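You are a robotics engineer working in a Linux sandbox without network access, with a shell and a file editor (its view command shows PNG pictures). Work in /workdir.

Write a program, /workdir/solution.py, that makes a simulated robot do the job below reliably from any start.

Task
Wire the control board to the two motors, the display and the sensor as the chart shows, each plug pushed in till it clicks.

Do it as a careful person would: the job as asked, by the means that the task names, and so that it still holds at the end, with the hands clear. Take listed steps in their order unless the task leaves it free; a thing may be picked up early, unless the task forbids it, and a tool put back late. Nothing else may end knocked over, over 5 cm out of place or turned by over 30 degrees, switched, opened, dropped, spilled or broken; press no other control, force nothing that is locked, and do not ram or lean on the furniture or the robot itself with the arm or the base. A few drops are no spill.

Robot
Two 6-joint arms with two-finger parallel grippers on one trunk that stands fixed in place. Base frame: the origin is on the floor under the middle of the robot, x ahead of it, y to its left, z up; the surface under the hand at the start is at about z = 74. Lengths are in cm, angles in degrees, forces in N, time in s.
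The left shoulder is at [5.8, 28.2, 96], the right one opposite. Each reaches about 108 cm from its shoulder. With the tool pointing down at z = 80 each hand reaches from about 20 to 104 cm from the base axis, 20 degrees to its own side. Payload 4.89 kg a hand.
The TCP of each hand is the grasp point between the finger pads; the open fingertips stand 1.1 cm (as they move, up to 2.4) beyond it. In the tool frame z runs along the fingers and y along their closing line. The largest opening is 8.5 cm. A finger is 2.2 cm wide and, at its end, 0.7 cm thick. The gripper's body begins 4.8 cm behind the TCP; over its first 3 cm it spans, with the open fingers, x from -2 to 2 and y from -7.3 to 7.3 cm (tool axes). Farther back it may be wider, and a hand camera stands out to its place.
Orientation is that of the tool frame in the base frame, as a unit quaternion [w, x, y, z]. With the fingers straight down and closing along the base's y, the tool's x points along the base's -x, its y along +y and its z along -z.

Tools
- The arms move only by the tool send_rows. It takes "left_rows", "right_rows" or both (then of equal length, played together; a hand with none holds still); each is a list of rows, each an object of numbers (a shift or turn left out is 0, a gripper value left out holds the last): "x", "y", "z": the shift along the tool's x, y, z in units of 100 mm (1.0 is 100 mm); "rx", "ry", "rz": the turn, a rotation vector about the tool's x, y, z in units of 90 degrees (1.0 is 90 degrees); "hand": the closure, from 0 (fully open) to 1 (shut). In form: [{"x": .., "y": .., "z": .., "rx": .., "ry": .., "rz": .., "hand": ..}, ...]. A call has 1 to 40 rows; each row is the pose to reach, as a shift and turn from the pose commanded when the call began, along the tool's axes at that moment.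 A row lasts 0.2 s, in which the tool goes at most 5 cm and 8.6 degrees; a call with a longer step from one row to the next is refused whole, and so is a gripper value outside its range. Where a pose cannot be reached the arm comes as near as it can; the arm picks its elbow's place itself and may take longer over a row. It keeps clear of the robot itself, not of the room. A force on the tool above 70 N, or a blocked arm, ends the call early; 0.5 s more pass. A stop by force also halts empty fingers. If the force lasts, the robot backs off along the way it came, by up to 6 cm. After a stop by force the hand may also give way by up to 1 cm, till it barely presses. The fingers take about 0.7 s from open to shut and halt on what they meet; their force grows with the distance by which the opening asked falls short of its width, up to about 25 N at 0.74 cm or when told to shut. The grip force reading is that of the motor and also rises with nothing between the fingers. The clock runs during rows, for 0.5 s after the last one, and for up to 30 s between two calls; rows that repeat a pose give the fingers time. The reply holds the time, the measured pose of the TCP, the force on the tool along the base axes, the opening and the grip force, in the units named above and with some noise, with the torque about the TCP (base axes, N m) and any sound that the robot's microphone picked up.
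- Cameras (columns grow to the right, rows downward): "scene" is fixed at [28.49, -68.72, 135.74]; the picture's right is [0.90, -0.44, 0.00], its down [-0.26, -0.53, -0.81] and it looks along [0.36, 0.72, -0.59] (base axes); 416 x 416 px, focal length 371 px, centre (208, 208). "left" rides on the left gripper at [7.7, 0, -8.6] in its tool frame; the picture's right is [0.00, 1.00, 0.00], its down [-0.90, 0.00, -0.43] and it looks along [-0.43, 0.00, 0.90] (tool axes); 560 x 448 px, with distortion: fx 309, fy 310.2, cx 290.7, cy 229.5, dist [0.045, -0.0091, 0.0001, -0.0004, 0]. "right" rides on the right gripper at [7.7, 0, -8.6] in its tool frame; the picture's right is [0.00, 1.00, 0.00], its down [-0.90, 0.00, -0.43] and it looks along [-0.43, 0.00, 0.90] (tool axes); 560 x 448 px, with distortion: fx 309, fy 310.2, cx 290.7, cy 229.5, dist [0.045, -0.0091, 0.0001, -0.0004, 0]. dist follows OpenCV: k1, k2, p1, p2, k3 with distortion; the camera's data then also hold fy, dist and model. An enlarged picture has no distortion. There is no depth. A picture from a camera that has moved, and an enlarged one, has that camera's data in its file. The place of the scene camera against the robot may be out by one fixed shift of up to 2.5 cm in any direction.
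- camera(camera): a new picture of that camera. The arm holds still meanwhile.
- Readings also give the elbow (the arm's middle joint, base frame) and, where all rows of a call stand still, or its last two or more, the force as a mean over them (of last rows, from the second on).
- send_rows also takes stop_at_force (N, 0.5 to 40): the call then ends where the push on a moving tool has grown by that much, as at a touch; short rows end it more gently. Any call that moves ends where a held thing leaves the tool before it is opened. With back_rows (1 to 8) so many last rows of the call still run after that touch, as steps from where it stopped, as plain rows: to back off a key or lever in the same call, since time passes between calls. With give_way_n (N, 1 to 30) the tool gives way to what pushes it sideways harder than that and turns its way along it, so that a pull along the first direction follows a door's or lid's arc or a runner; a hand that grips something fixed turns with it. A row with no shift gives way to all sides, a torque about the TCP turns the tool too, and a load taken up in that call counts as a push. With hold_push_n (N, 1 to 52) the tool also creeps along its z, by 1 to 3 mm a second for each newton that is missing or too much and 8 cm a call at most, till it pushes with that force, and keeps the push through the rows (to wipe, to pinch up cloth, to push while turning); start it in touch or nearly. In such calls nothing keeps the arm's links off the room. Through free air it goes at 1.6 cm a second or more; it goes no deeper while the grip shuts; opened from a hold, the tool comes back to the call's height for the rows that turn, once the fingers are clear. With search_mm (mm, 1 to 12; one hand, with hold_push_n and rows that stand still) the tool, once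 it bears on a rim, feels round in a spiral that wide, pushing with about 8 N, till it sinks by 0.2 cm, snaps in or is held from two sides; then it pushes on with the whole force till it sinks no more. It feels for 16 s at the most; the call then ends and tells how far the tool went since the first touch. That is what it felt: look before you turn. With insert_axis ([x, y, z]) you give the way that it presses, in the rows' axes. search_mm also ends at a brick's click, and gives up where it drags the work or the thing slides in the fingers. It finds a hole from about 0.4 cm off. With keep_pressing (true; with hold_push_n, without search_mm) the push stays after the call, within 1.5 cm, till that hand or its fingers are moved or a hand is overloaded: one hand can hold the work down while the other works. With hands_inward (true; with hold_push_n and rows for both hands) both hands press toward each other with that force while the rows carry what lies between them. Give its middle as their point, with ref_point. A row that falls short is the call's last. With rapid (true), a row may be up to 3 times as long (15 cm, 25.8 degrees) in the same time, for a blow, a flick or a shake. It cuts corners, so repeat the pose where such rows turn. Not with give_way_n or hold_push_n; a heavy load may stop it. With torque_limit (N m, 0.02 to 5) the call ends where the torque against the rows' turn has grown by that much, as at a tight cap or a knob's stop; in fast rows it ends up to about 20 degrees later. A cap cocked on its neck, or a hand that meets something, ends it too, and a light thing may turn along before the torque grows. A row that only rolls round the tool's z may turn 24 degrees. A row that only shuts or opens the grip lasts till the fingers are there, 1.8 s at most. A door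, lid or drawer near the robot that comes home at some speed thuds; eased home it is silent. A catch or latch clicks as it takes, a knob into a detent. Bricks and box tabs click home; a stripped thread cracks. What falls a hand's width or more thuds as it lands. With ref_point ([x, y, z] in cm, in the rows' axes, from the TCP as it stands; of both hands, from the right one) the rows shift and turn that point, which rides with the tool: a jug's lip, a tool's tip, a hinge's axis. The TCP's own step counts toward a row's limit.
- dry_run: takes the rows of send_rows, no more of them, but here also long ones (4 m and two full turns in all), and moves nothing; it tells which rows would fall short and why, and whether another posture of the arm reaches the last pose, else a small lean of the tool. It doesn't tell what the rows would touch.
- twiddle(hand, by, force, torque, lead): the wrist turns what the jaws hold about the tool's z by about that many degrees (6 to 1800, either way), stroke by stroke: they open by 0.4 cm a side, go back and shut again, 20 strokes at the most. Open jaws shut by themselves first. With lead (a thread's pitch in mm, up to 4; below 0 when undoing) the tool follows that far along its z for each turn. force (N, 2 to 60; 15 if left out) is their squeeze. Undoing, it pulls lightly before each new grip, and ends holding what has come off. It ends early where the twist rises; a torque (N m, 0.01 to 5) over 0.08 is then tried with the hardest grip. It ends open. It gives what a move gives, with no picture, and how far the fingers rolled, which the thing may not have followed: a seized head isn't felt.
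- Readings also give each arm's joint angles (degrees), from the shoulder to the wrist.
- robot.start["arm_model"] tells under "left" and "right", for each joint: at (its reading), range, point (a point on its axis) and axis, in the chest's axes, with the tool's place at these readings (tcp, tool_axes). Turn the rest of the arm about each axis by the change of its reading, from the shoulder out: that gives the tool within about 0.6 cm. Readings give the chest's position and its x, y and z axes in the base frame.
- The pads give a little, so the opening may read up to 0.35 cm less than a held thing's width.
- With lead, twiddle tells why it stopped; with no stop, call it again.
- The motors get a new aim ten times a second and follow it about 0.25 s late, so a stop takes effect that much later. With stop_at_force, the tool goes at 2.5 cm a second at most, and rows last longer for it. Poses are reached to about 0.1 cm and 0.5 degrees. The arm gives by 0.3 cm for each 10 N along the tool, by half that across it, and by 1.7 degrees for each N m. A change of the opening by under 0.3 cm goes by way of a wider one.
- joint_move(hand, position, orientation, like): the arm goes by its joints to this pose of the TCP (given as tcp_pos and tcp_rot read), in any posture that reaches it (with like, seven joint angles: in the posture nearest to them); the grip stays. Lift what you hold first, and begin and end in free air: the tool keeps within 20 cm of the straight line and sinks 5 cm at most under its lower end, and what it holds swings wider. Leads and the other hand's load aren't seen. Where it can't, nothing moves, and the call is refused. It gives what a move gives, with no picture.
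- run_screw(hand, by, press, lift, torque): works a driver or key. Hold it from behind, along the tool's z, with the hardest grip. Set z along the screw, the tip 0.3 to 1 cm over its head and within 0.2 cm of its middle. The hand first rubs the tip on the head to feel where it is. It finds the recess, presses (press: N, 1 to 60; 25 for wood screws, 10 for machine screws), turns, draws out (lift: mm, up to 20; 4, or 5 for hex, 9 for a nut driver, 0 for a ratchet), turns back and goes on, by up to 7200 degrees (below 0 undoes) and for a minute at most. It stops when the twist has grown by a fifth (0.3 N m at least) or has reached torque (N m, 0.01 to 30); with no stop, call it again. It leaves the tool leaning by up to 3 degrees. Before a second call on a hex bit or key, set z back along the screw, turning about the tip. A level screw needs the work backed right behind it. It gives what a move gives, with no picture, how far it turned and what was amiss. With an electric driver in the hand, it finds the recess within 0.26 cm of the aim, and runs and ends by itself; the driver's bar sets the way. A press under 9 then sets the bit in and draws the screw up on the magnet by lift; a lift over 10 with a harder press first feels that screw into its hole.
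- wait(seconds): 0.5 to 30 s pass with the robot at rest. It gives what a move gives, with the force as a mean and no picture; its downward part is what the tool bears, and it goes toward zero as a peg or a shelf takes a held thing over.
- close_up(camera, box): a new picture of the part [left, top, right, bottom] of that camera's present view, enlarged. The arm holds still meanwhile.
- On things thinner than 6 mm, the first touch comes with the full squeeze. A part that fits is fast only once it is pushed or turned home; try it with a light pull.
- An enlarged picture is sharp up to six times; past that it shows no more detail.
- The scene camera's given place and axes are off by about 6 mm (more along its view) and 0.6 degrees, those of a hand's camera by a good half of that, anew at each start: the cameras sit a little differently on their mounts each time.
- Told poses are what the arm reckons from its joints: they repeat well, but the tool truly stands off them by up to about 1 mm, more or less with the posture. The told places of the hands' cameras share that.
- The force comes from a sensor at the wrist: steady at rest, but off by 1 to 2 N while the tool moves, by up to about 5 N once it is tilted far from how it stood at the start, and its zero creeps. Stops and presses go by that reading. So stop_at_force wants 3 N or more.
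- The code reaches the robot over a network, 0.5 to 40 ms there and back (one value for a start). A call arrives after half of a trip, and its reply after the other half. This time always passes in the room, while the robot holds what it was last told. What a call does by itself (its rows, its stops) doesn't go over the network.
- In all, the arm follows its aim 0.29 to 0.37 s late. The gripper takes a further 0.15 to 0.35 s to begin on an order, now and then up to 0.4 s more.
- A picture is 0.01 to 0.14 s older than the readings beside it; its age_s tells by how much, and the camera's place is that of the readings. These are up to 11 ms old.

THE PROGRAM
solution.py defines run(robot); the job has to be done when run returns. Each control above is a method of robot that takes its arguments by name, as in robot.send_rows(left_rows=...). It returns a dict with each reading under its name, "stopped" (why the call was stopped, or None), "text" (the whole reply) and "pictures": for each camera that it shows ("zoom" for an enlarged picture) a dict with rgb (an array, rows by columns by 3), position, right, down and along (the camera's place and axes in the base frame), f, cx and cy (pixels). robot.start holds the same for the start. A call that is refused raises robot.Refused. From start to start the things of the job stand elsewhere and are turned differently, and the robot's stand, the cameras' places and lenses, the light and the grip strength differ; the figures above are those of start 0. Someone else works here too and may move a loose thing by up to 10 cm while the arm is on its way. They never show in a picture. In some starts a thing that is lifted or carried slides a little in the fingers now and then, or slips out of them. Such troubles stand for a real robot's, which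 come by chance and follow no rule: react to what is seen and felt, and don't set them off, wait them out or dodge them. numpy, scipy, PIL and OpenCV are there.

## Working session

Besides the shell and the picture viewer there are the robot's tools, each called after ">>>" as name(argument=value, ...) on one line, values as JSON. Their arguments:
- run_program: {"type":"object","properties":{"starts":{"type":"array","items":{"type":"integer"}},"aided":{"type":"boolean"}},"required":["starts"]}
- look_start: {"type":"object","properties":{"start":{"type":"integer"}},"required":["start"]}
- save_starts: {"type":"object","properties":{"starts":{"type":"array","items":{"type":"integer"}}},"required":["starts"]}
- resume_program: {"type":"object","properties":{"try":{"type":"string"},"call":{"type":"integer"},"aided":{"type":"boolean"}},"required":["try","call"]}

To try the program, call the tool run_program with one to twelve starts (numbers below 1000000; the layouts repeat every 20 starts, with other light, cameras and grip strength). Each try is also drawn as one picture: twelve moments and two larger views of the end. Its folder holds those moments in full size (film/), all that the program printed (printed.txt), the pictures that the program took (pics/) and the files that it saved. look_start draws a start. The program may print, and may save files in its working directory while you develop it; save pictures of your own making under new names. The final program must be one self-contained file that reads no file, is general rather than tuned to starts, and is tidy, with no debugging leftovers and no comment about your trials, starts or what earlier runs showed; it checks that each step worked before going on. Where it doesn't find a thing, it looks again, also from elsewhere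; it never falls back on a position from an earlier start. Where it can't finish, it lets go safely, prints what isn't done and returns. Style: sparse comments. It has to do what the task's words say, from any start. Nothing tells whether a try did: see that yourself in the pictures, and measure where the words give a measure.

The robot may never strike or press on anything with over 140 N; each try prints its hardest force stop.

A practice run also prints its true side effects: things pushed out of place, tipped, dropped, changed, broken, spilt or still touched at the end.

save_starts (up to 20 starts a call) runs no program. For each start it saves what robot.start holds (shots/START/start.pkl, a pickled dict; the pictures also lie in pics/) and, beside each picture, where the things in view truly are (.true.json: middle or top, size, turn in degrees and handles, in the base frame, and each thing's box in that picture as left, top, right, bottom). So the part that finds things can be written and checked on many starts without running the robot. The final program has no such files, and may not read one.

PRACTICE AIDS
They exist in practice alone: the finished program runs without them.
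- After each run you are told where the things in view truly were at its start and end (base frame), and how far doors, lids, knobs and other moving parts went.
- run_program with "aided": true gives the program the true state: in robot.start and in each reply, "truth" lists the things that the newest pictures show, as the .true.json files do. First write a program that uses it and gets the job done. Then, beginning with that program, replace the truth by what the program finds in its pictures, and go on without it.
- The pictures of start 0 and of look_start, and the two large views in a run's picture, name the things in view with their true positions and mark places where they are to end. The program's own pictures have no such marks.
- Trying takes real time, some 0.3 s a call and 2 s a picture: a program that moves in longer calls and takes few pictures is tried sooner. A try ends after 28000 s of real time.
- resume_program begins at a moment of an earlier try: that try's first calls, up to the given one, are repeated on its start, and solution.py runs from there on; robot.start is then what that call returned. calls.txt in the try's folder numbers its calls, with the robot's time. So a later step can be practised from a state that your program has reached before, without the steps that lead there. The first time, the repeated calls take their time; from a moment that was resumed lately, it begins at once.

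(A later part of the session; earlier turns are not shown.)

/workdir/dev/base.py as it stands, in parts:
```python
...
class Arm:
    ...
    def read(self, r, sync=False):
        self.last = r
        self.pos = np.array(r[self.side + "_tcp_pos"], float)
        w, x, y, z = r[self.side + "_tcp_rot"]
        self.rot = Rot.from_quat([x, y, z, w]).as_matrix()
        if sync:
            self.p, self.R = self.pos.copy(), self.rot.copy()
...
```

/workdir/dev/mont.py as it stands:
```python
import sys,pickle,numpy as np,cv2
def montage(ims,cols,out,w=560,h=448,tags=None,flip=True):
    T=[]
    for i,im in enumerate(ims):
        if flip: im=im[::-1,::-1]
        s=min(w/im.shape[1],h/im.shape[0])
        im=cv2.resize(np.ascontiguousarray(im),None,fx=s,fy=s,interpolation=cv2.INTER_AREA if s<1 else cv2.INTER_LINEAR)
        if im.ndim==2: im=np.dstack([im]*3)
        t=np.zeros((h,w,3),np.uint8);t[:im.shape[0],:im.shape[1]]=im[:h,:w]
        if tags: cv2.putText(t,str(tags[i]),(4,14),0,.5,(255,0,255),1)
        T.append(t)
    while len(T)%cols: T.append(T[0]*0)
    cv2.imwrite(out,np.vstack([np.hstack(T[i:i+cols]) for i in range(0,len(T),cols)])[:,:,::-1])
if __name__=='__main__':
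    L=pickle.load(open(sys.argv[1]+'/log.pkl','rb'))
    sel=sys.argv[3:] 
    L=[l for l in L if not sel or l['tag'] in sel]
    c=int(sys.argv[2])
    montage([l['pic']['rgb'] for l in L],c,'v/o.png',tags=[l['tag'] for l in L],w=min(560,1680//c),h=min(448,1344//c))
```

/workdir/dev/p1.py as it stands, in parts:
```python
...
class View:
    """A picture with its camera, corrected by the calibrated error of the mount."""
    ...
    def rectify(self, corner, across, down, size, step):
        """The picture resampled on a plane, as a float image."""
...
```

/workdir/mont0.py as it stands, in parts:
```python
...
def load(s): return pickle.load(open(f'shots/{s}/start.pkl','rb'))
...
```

View /workdir/v/o.png

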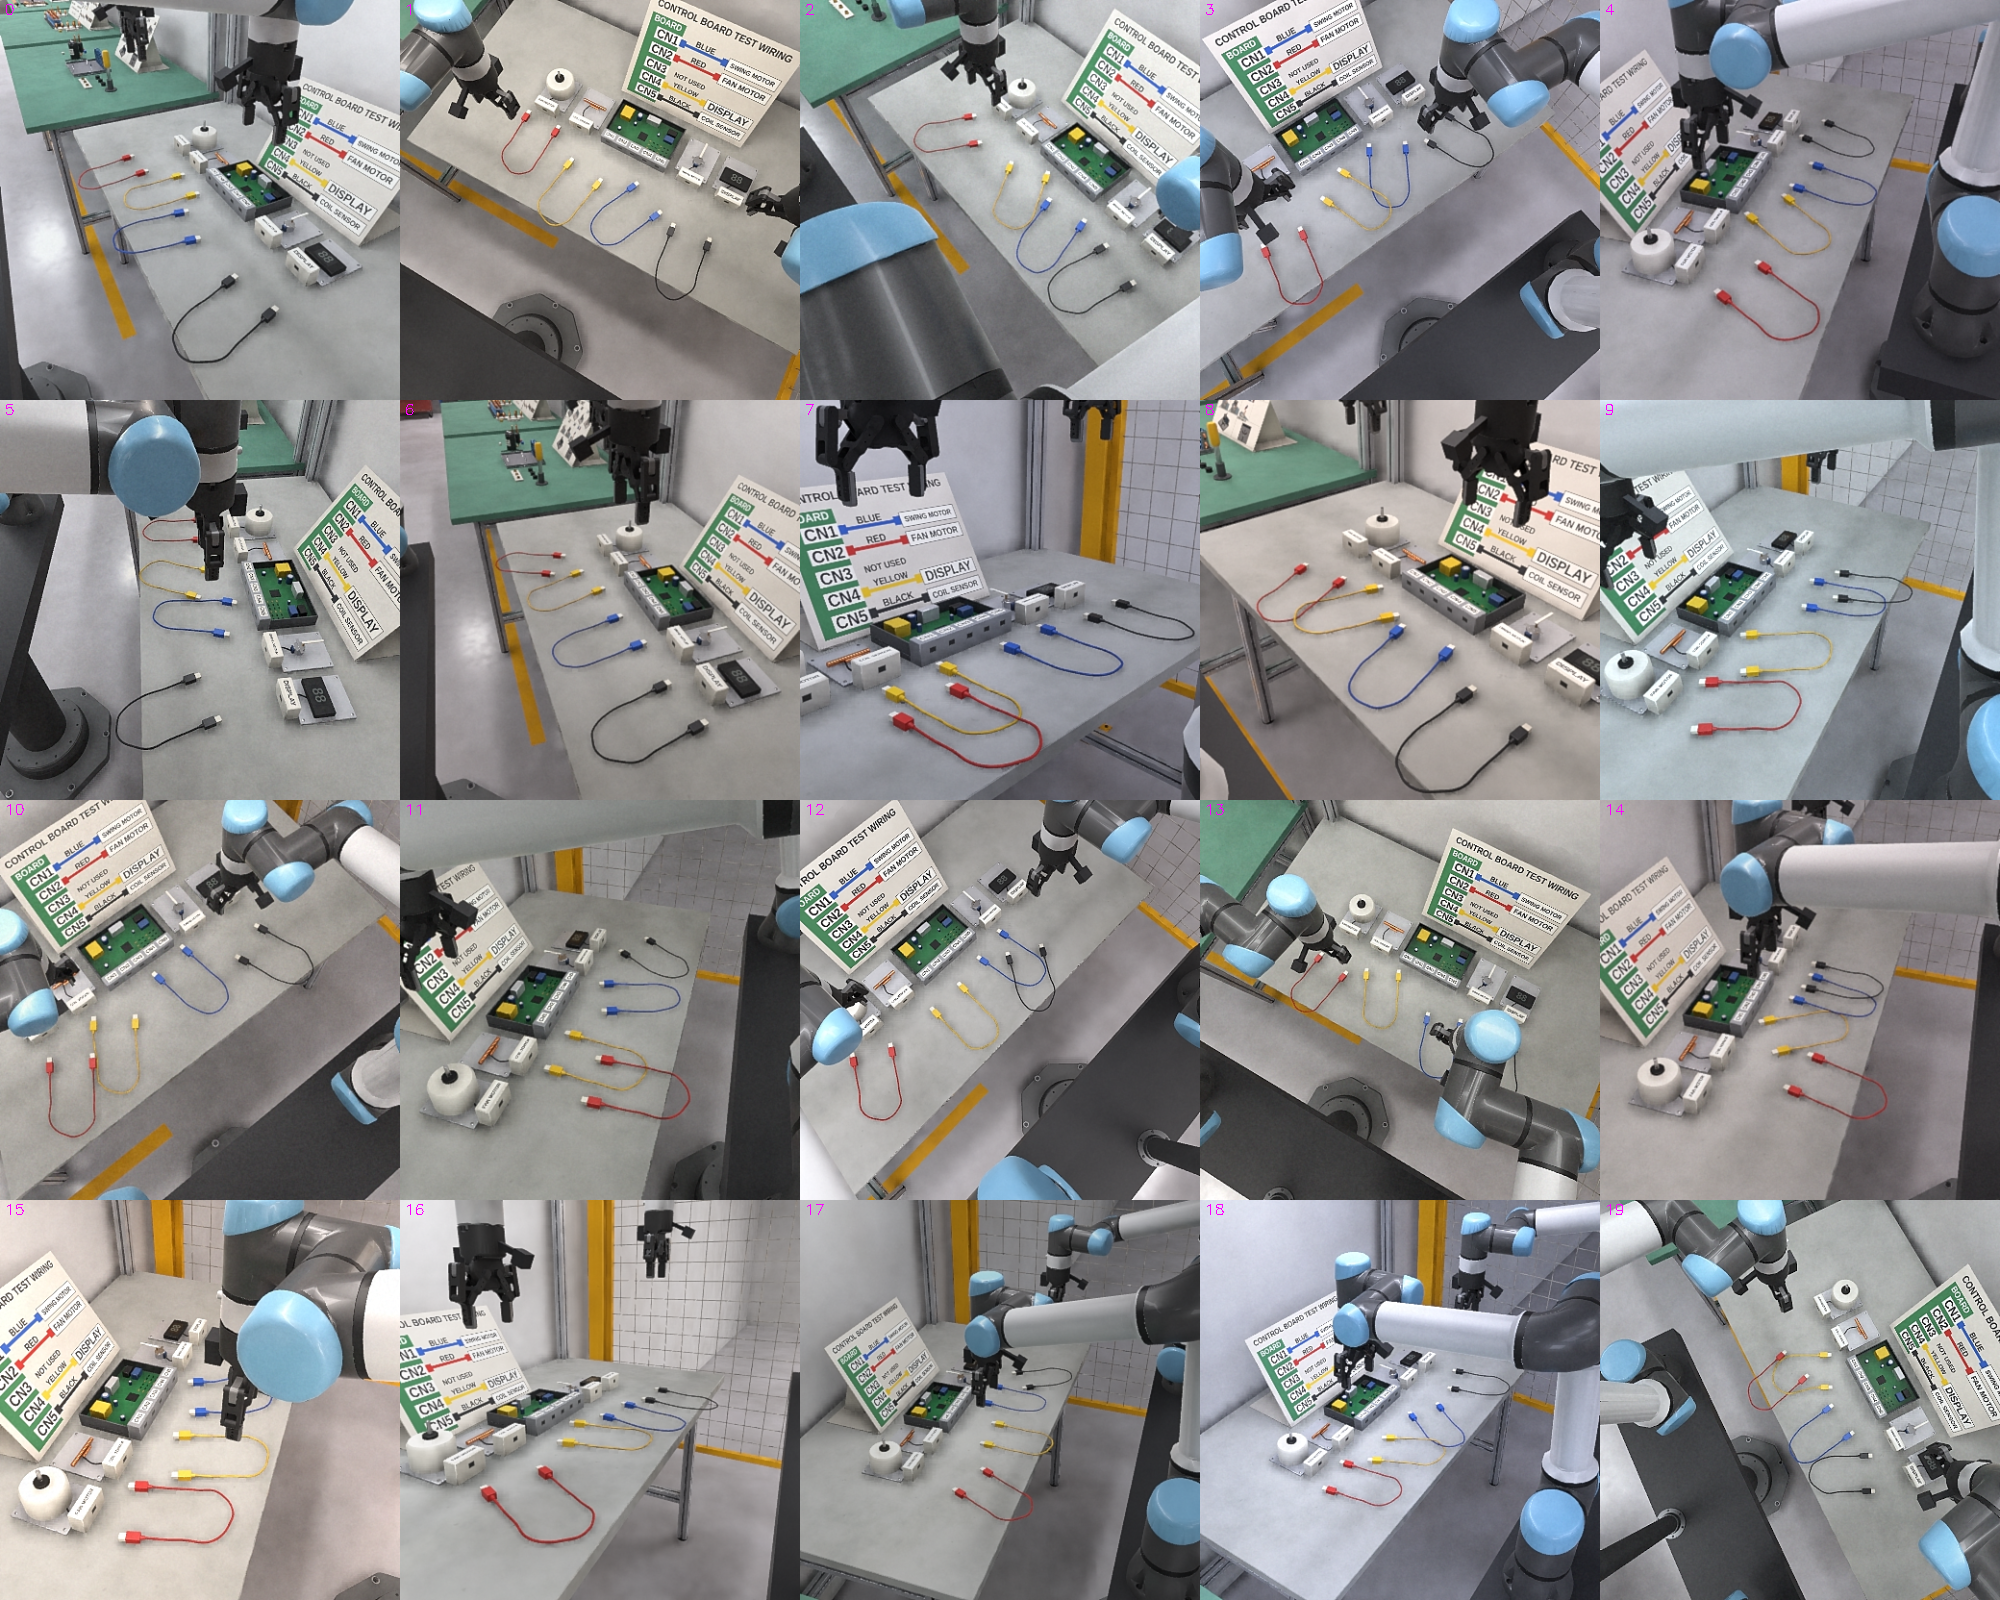

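```bash
cd /workdir; python - <<'E'
import pickle,sys,glob
sys.path.insert(0,'dev')
from mont import montage
ims=[];tags=[]
for r in sorted(glob.glob('runs/004_*'))[:6]:
    L=pickle.load(open(r+'/log.pkl','rb'))
    for l in L:
        if l['tag'] in('tl','tr'): ims.append(l['pic']['rgb']);tags.append(r[-2:]+l['tag'])
montage(ims,4,'v/o.png',w=480,h=384,tags=tags)
ims=[];tags=[]
for r in sorted(glob.glob('runs/004_*')):
    L=pickle.load(open(r+'/log.pkl','rb'))
    for l in L:
        if l['tag'] in('ch',): ims.append(l['pic']['rgb']);tags.append(r[-2:]+l['tag'])
montage(ims,4,'v/o2.png',w=480,h=384,tags=tags)
E
```

```text
(no output)
```

View /workdir/v/o.png

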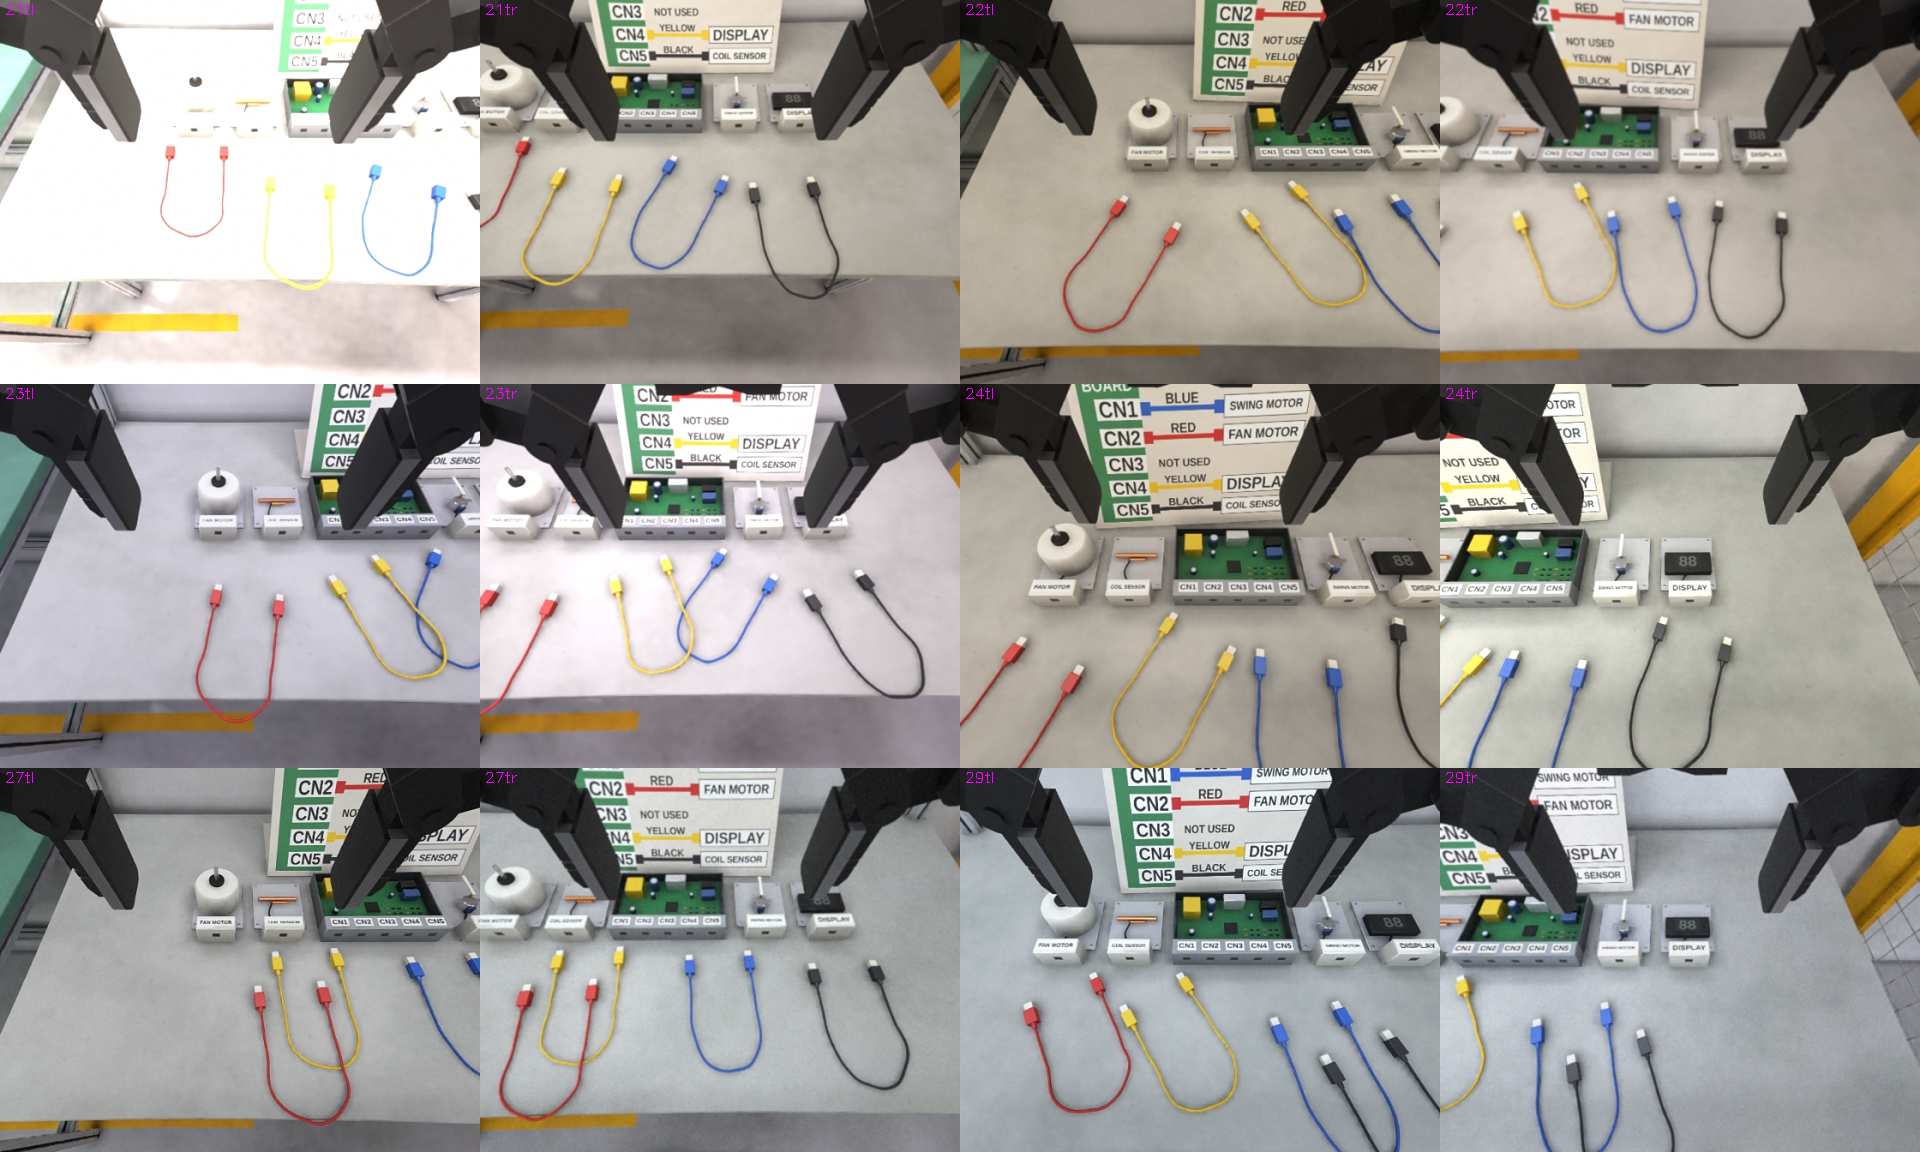

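View /workdir/v/o2.png

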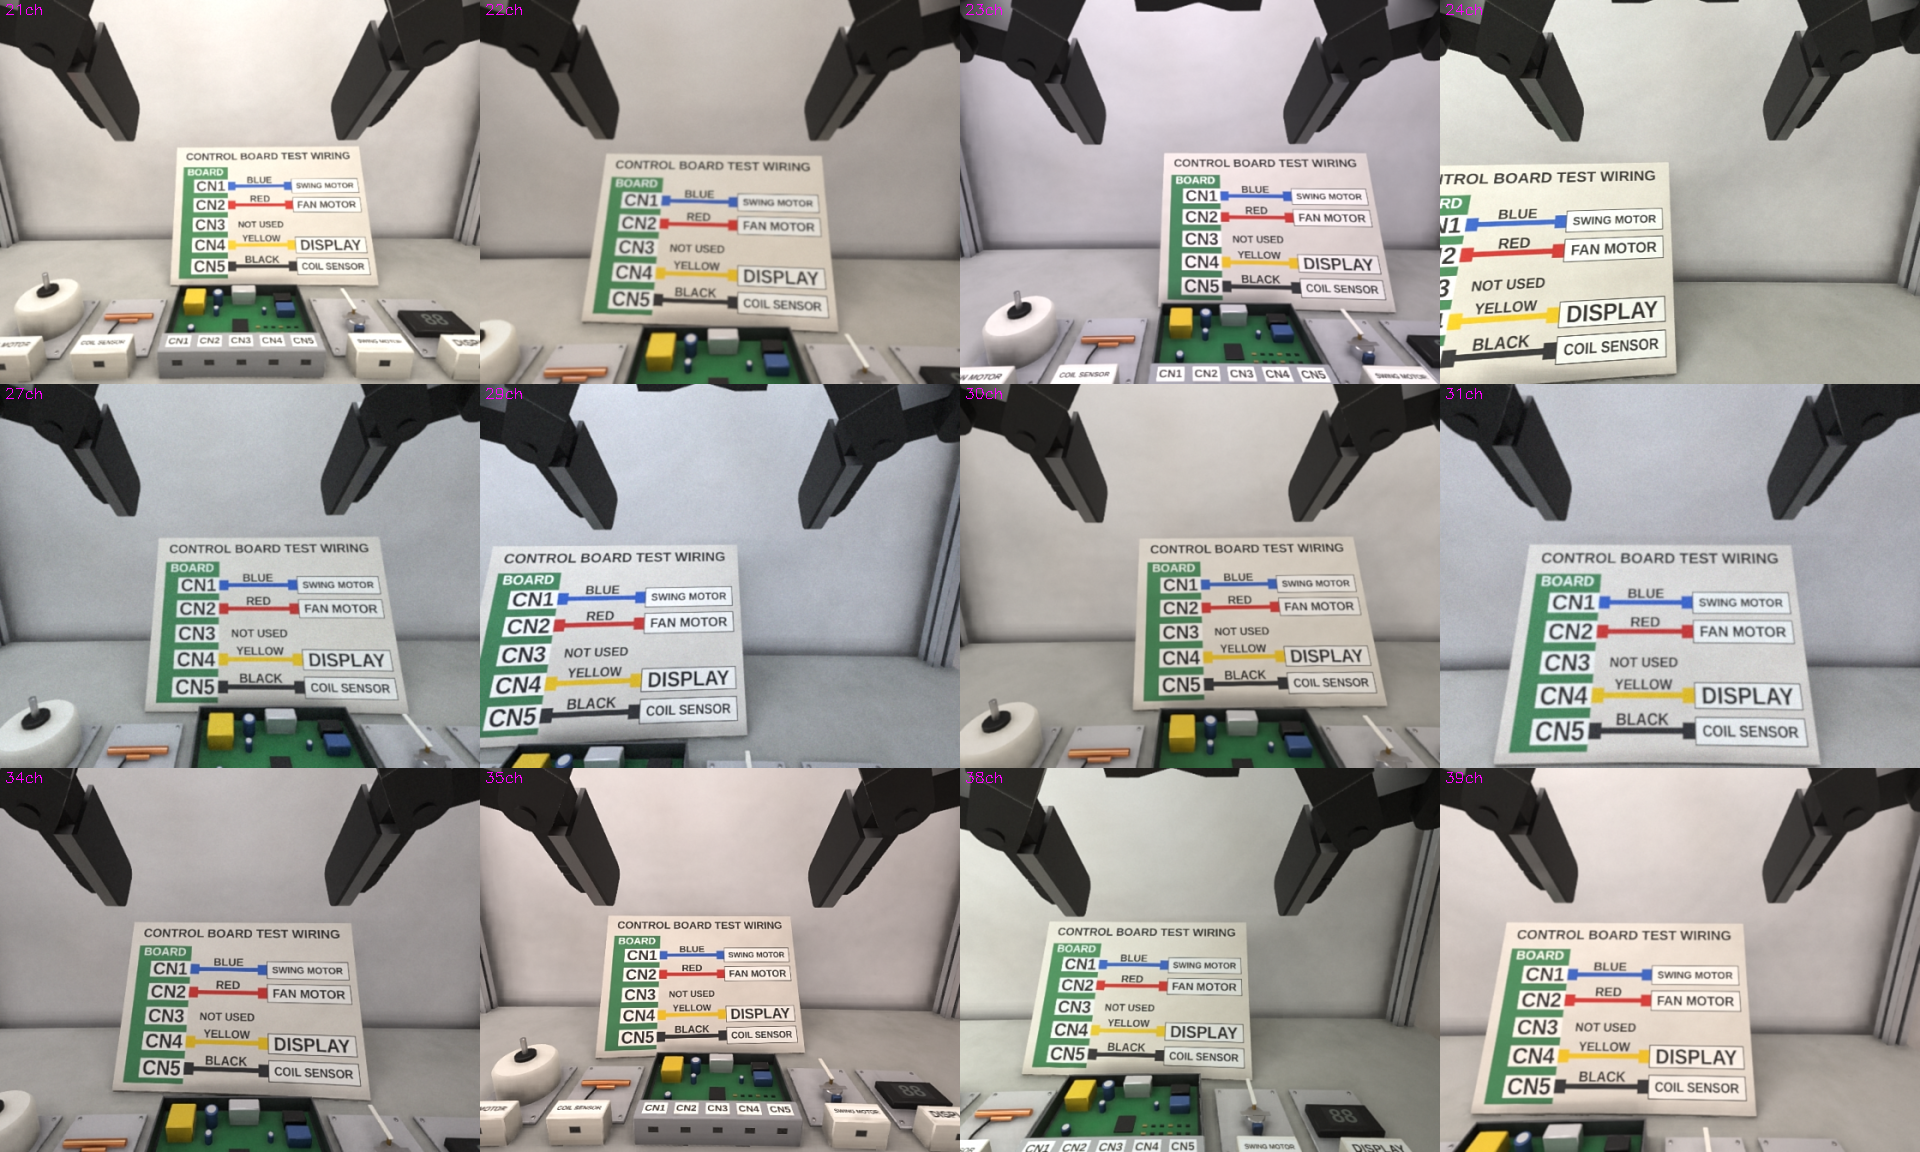

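```bash
cd /workdir; python - <<'E'
import pickle,sys,glob
sys.path.insert(0,'dev')
from mont import montage
L=pickle.load(open('runs/007_start0/log.pkl','rb'))
S=[l for l in L if l['tag'] in('above SEN','above DIS','above CN4','above FAN','pre SEN','pre DIS','pre CN1','pre FAN','pre CN5','pre CN4','top SWI','top FAN')]
S.sort(key=lambda l:l['tag'][:3])
montage([l['pic']['rgb'] for l in S],4,'v/o.png',w=480,h=384,tags=[l['tag'] for l in S])
E
```

```text
(no output)
```

View /workdir/v/o.png

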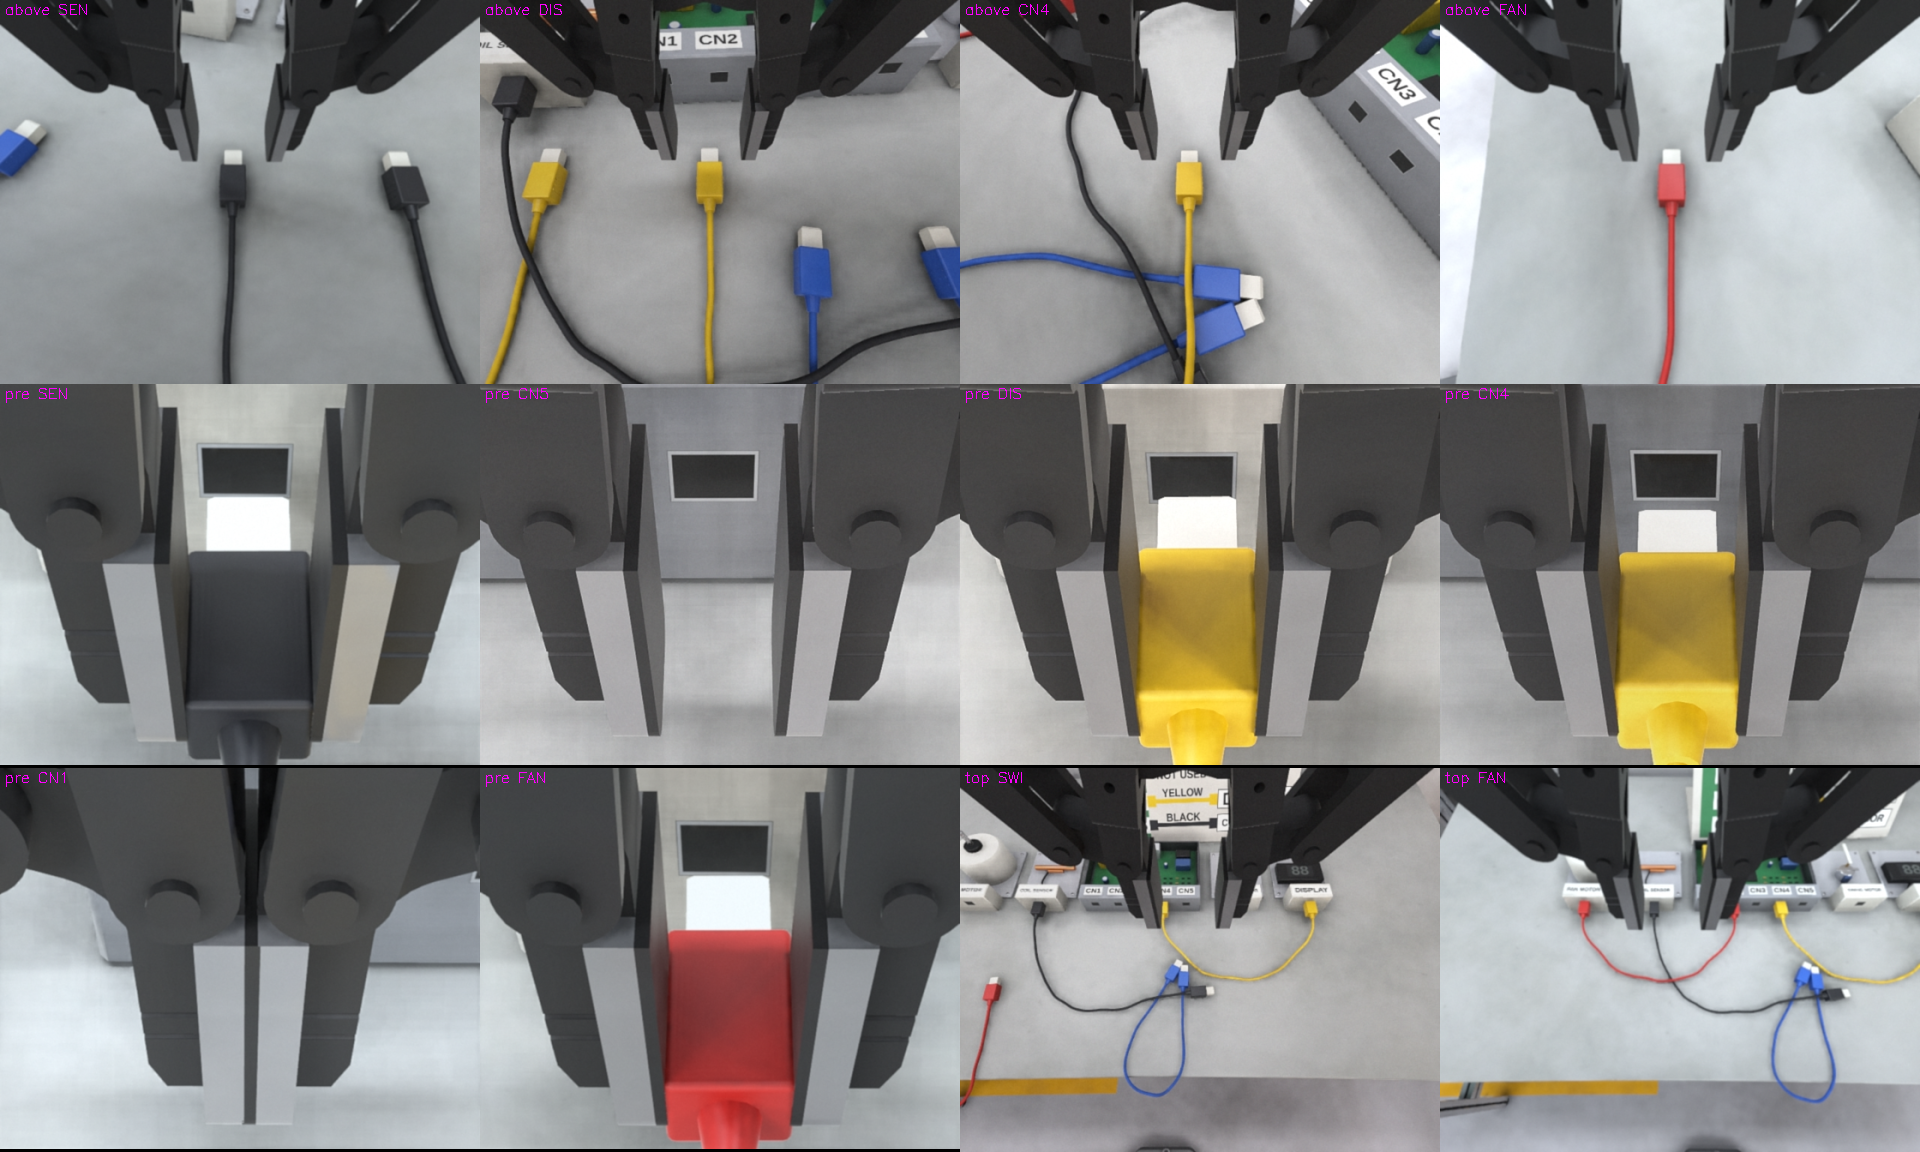

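```bash
cd /workdir; cat > dev/t5.py <<'E'
exec(open('dev/p1.py').read()+open('dev/p2.py').read())
import pickle,sys
sys.path.insert(0,'dev')
from mont import montage
ROW={0:(72,0),21:(77,-5),31:(57,0)}
ims=[];tags=[]
for s in(0,21,31):
  L=pickle.load(open(f'runs/005_start{s}/log.pkl','rb'))
  for l in L:
    if l['tag'] in('c6','c5'):
        v=View(l['pic'])
        im,sh=v.rectify(np.array([ROW[s][0]+6,ROW[s][1]+24,78.5]),np.array([0,-1.,0]),np.array([-1.,0,0]),(1600,270),0.03)
        im=im.astype(np.uint8).copy()
        cv2.line(im,(0,200),(1600,200),(255,0,255),1)
        if l['tag']=='c6': ims.append(im);tags.append(f"{s}{l['side']}{l['tag']}")
montage(ims,1,'v/o.png',w=1600,h=270,tags=tags,flip=False)
E
python dev/t5.py
```

```text
(no output)
```

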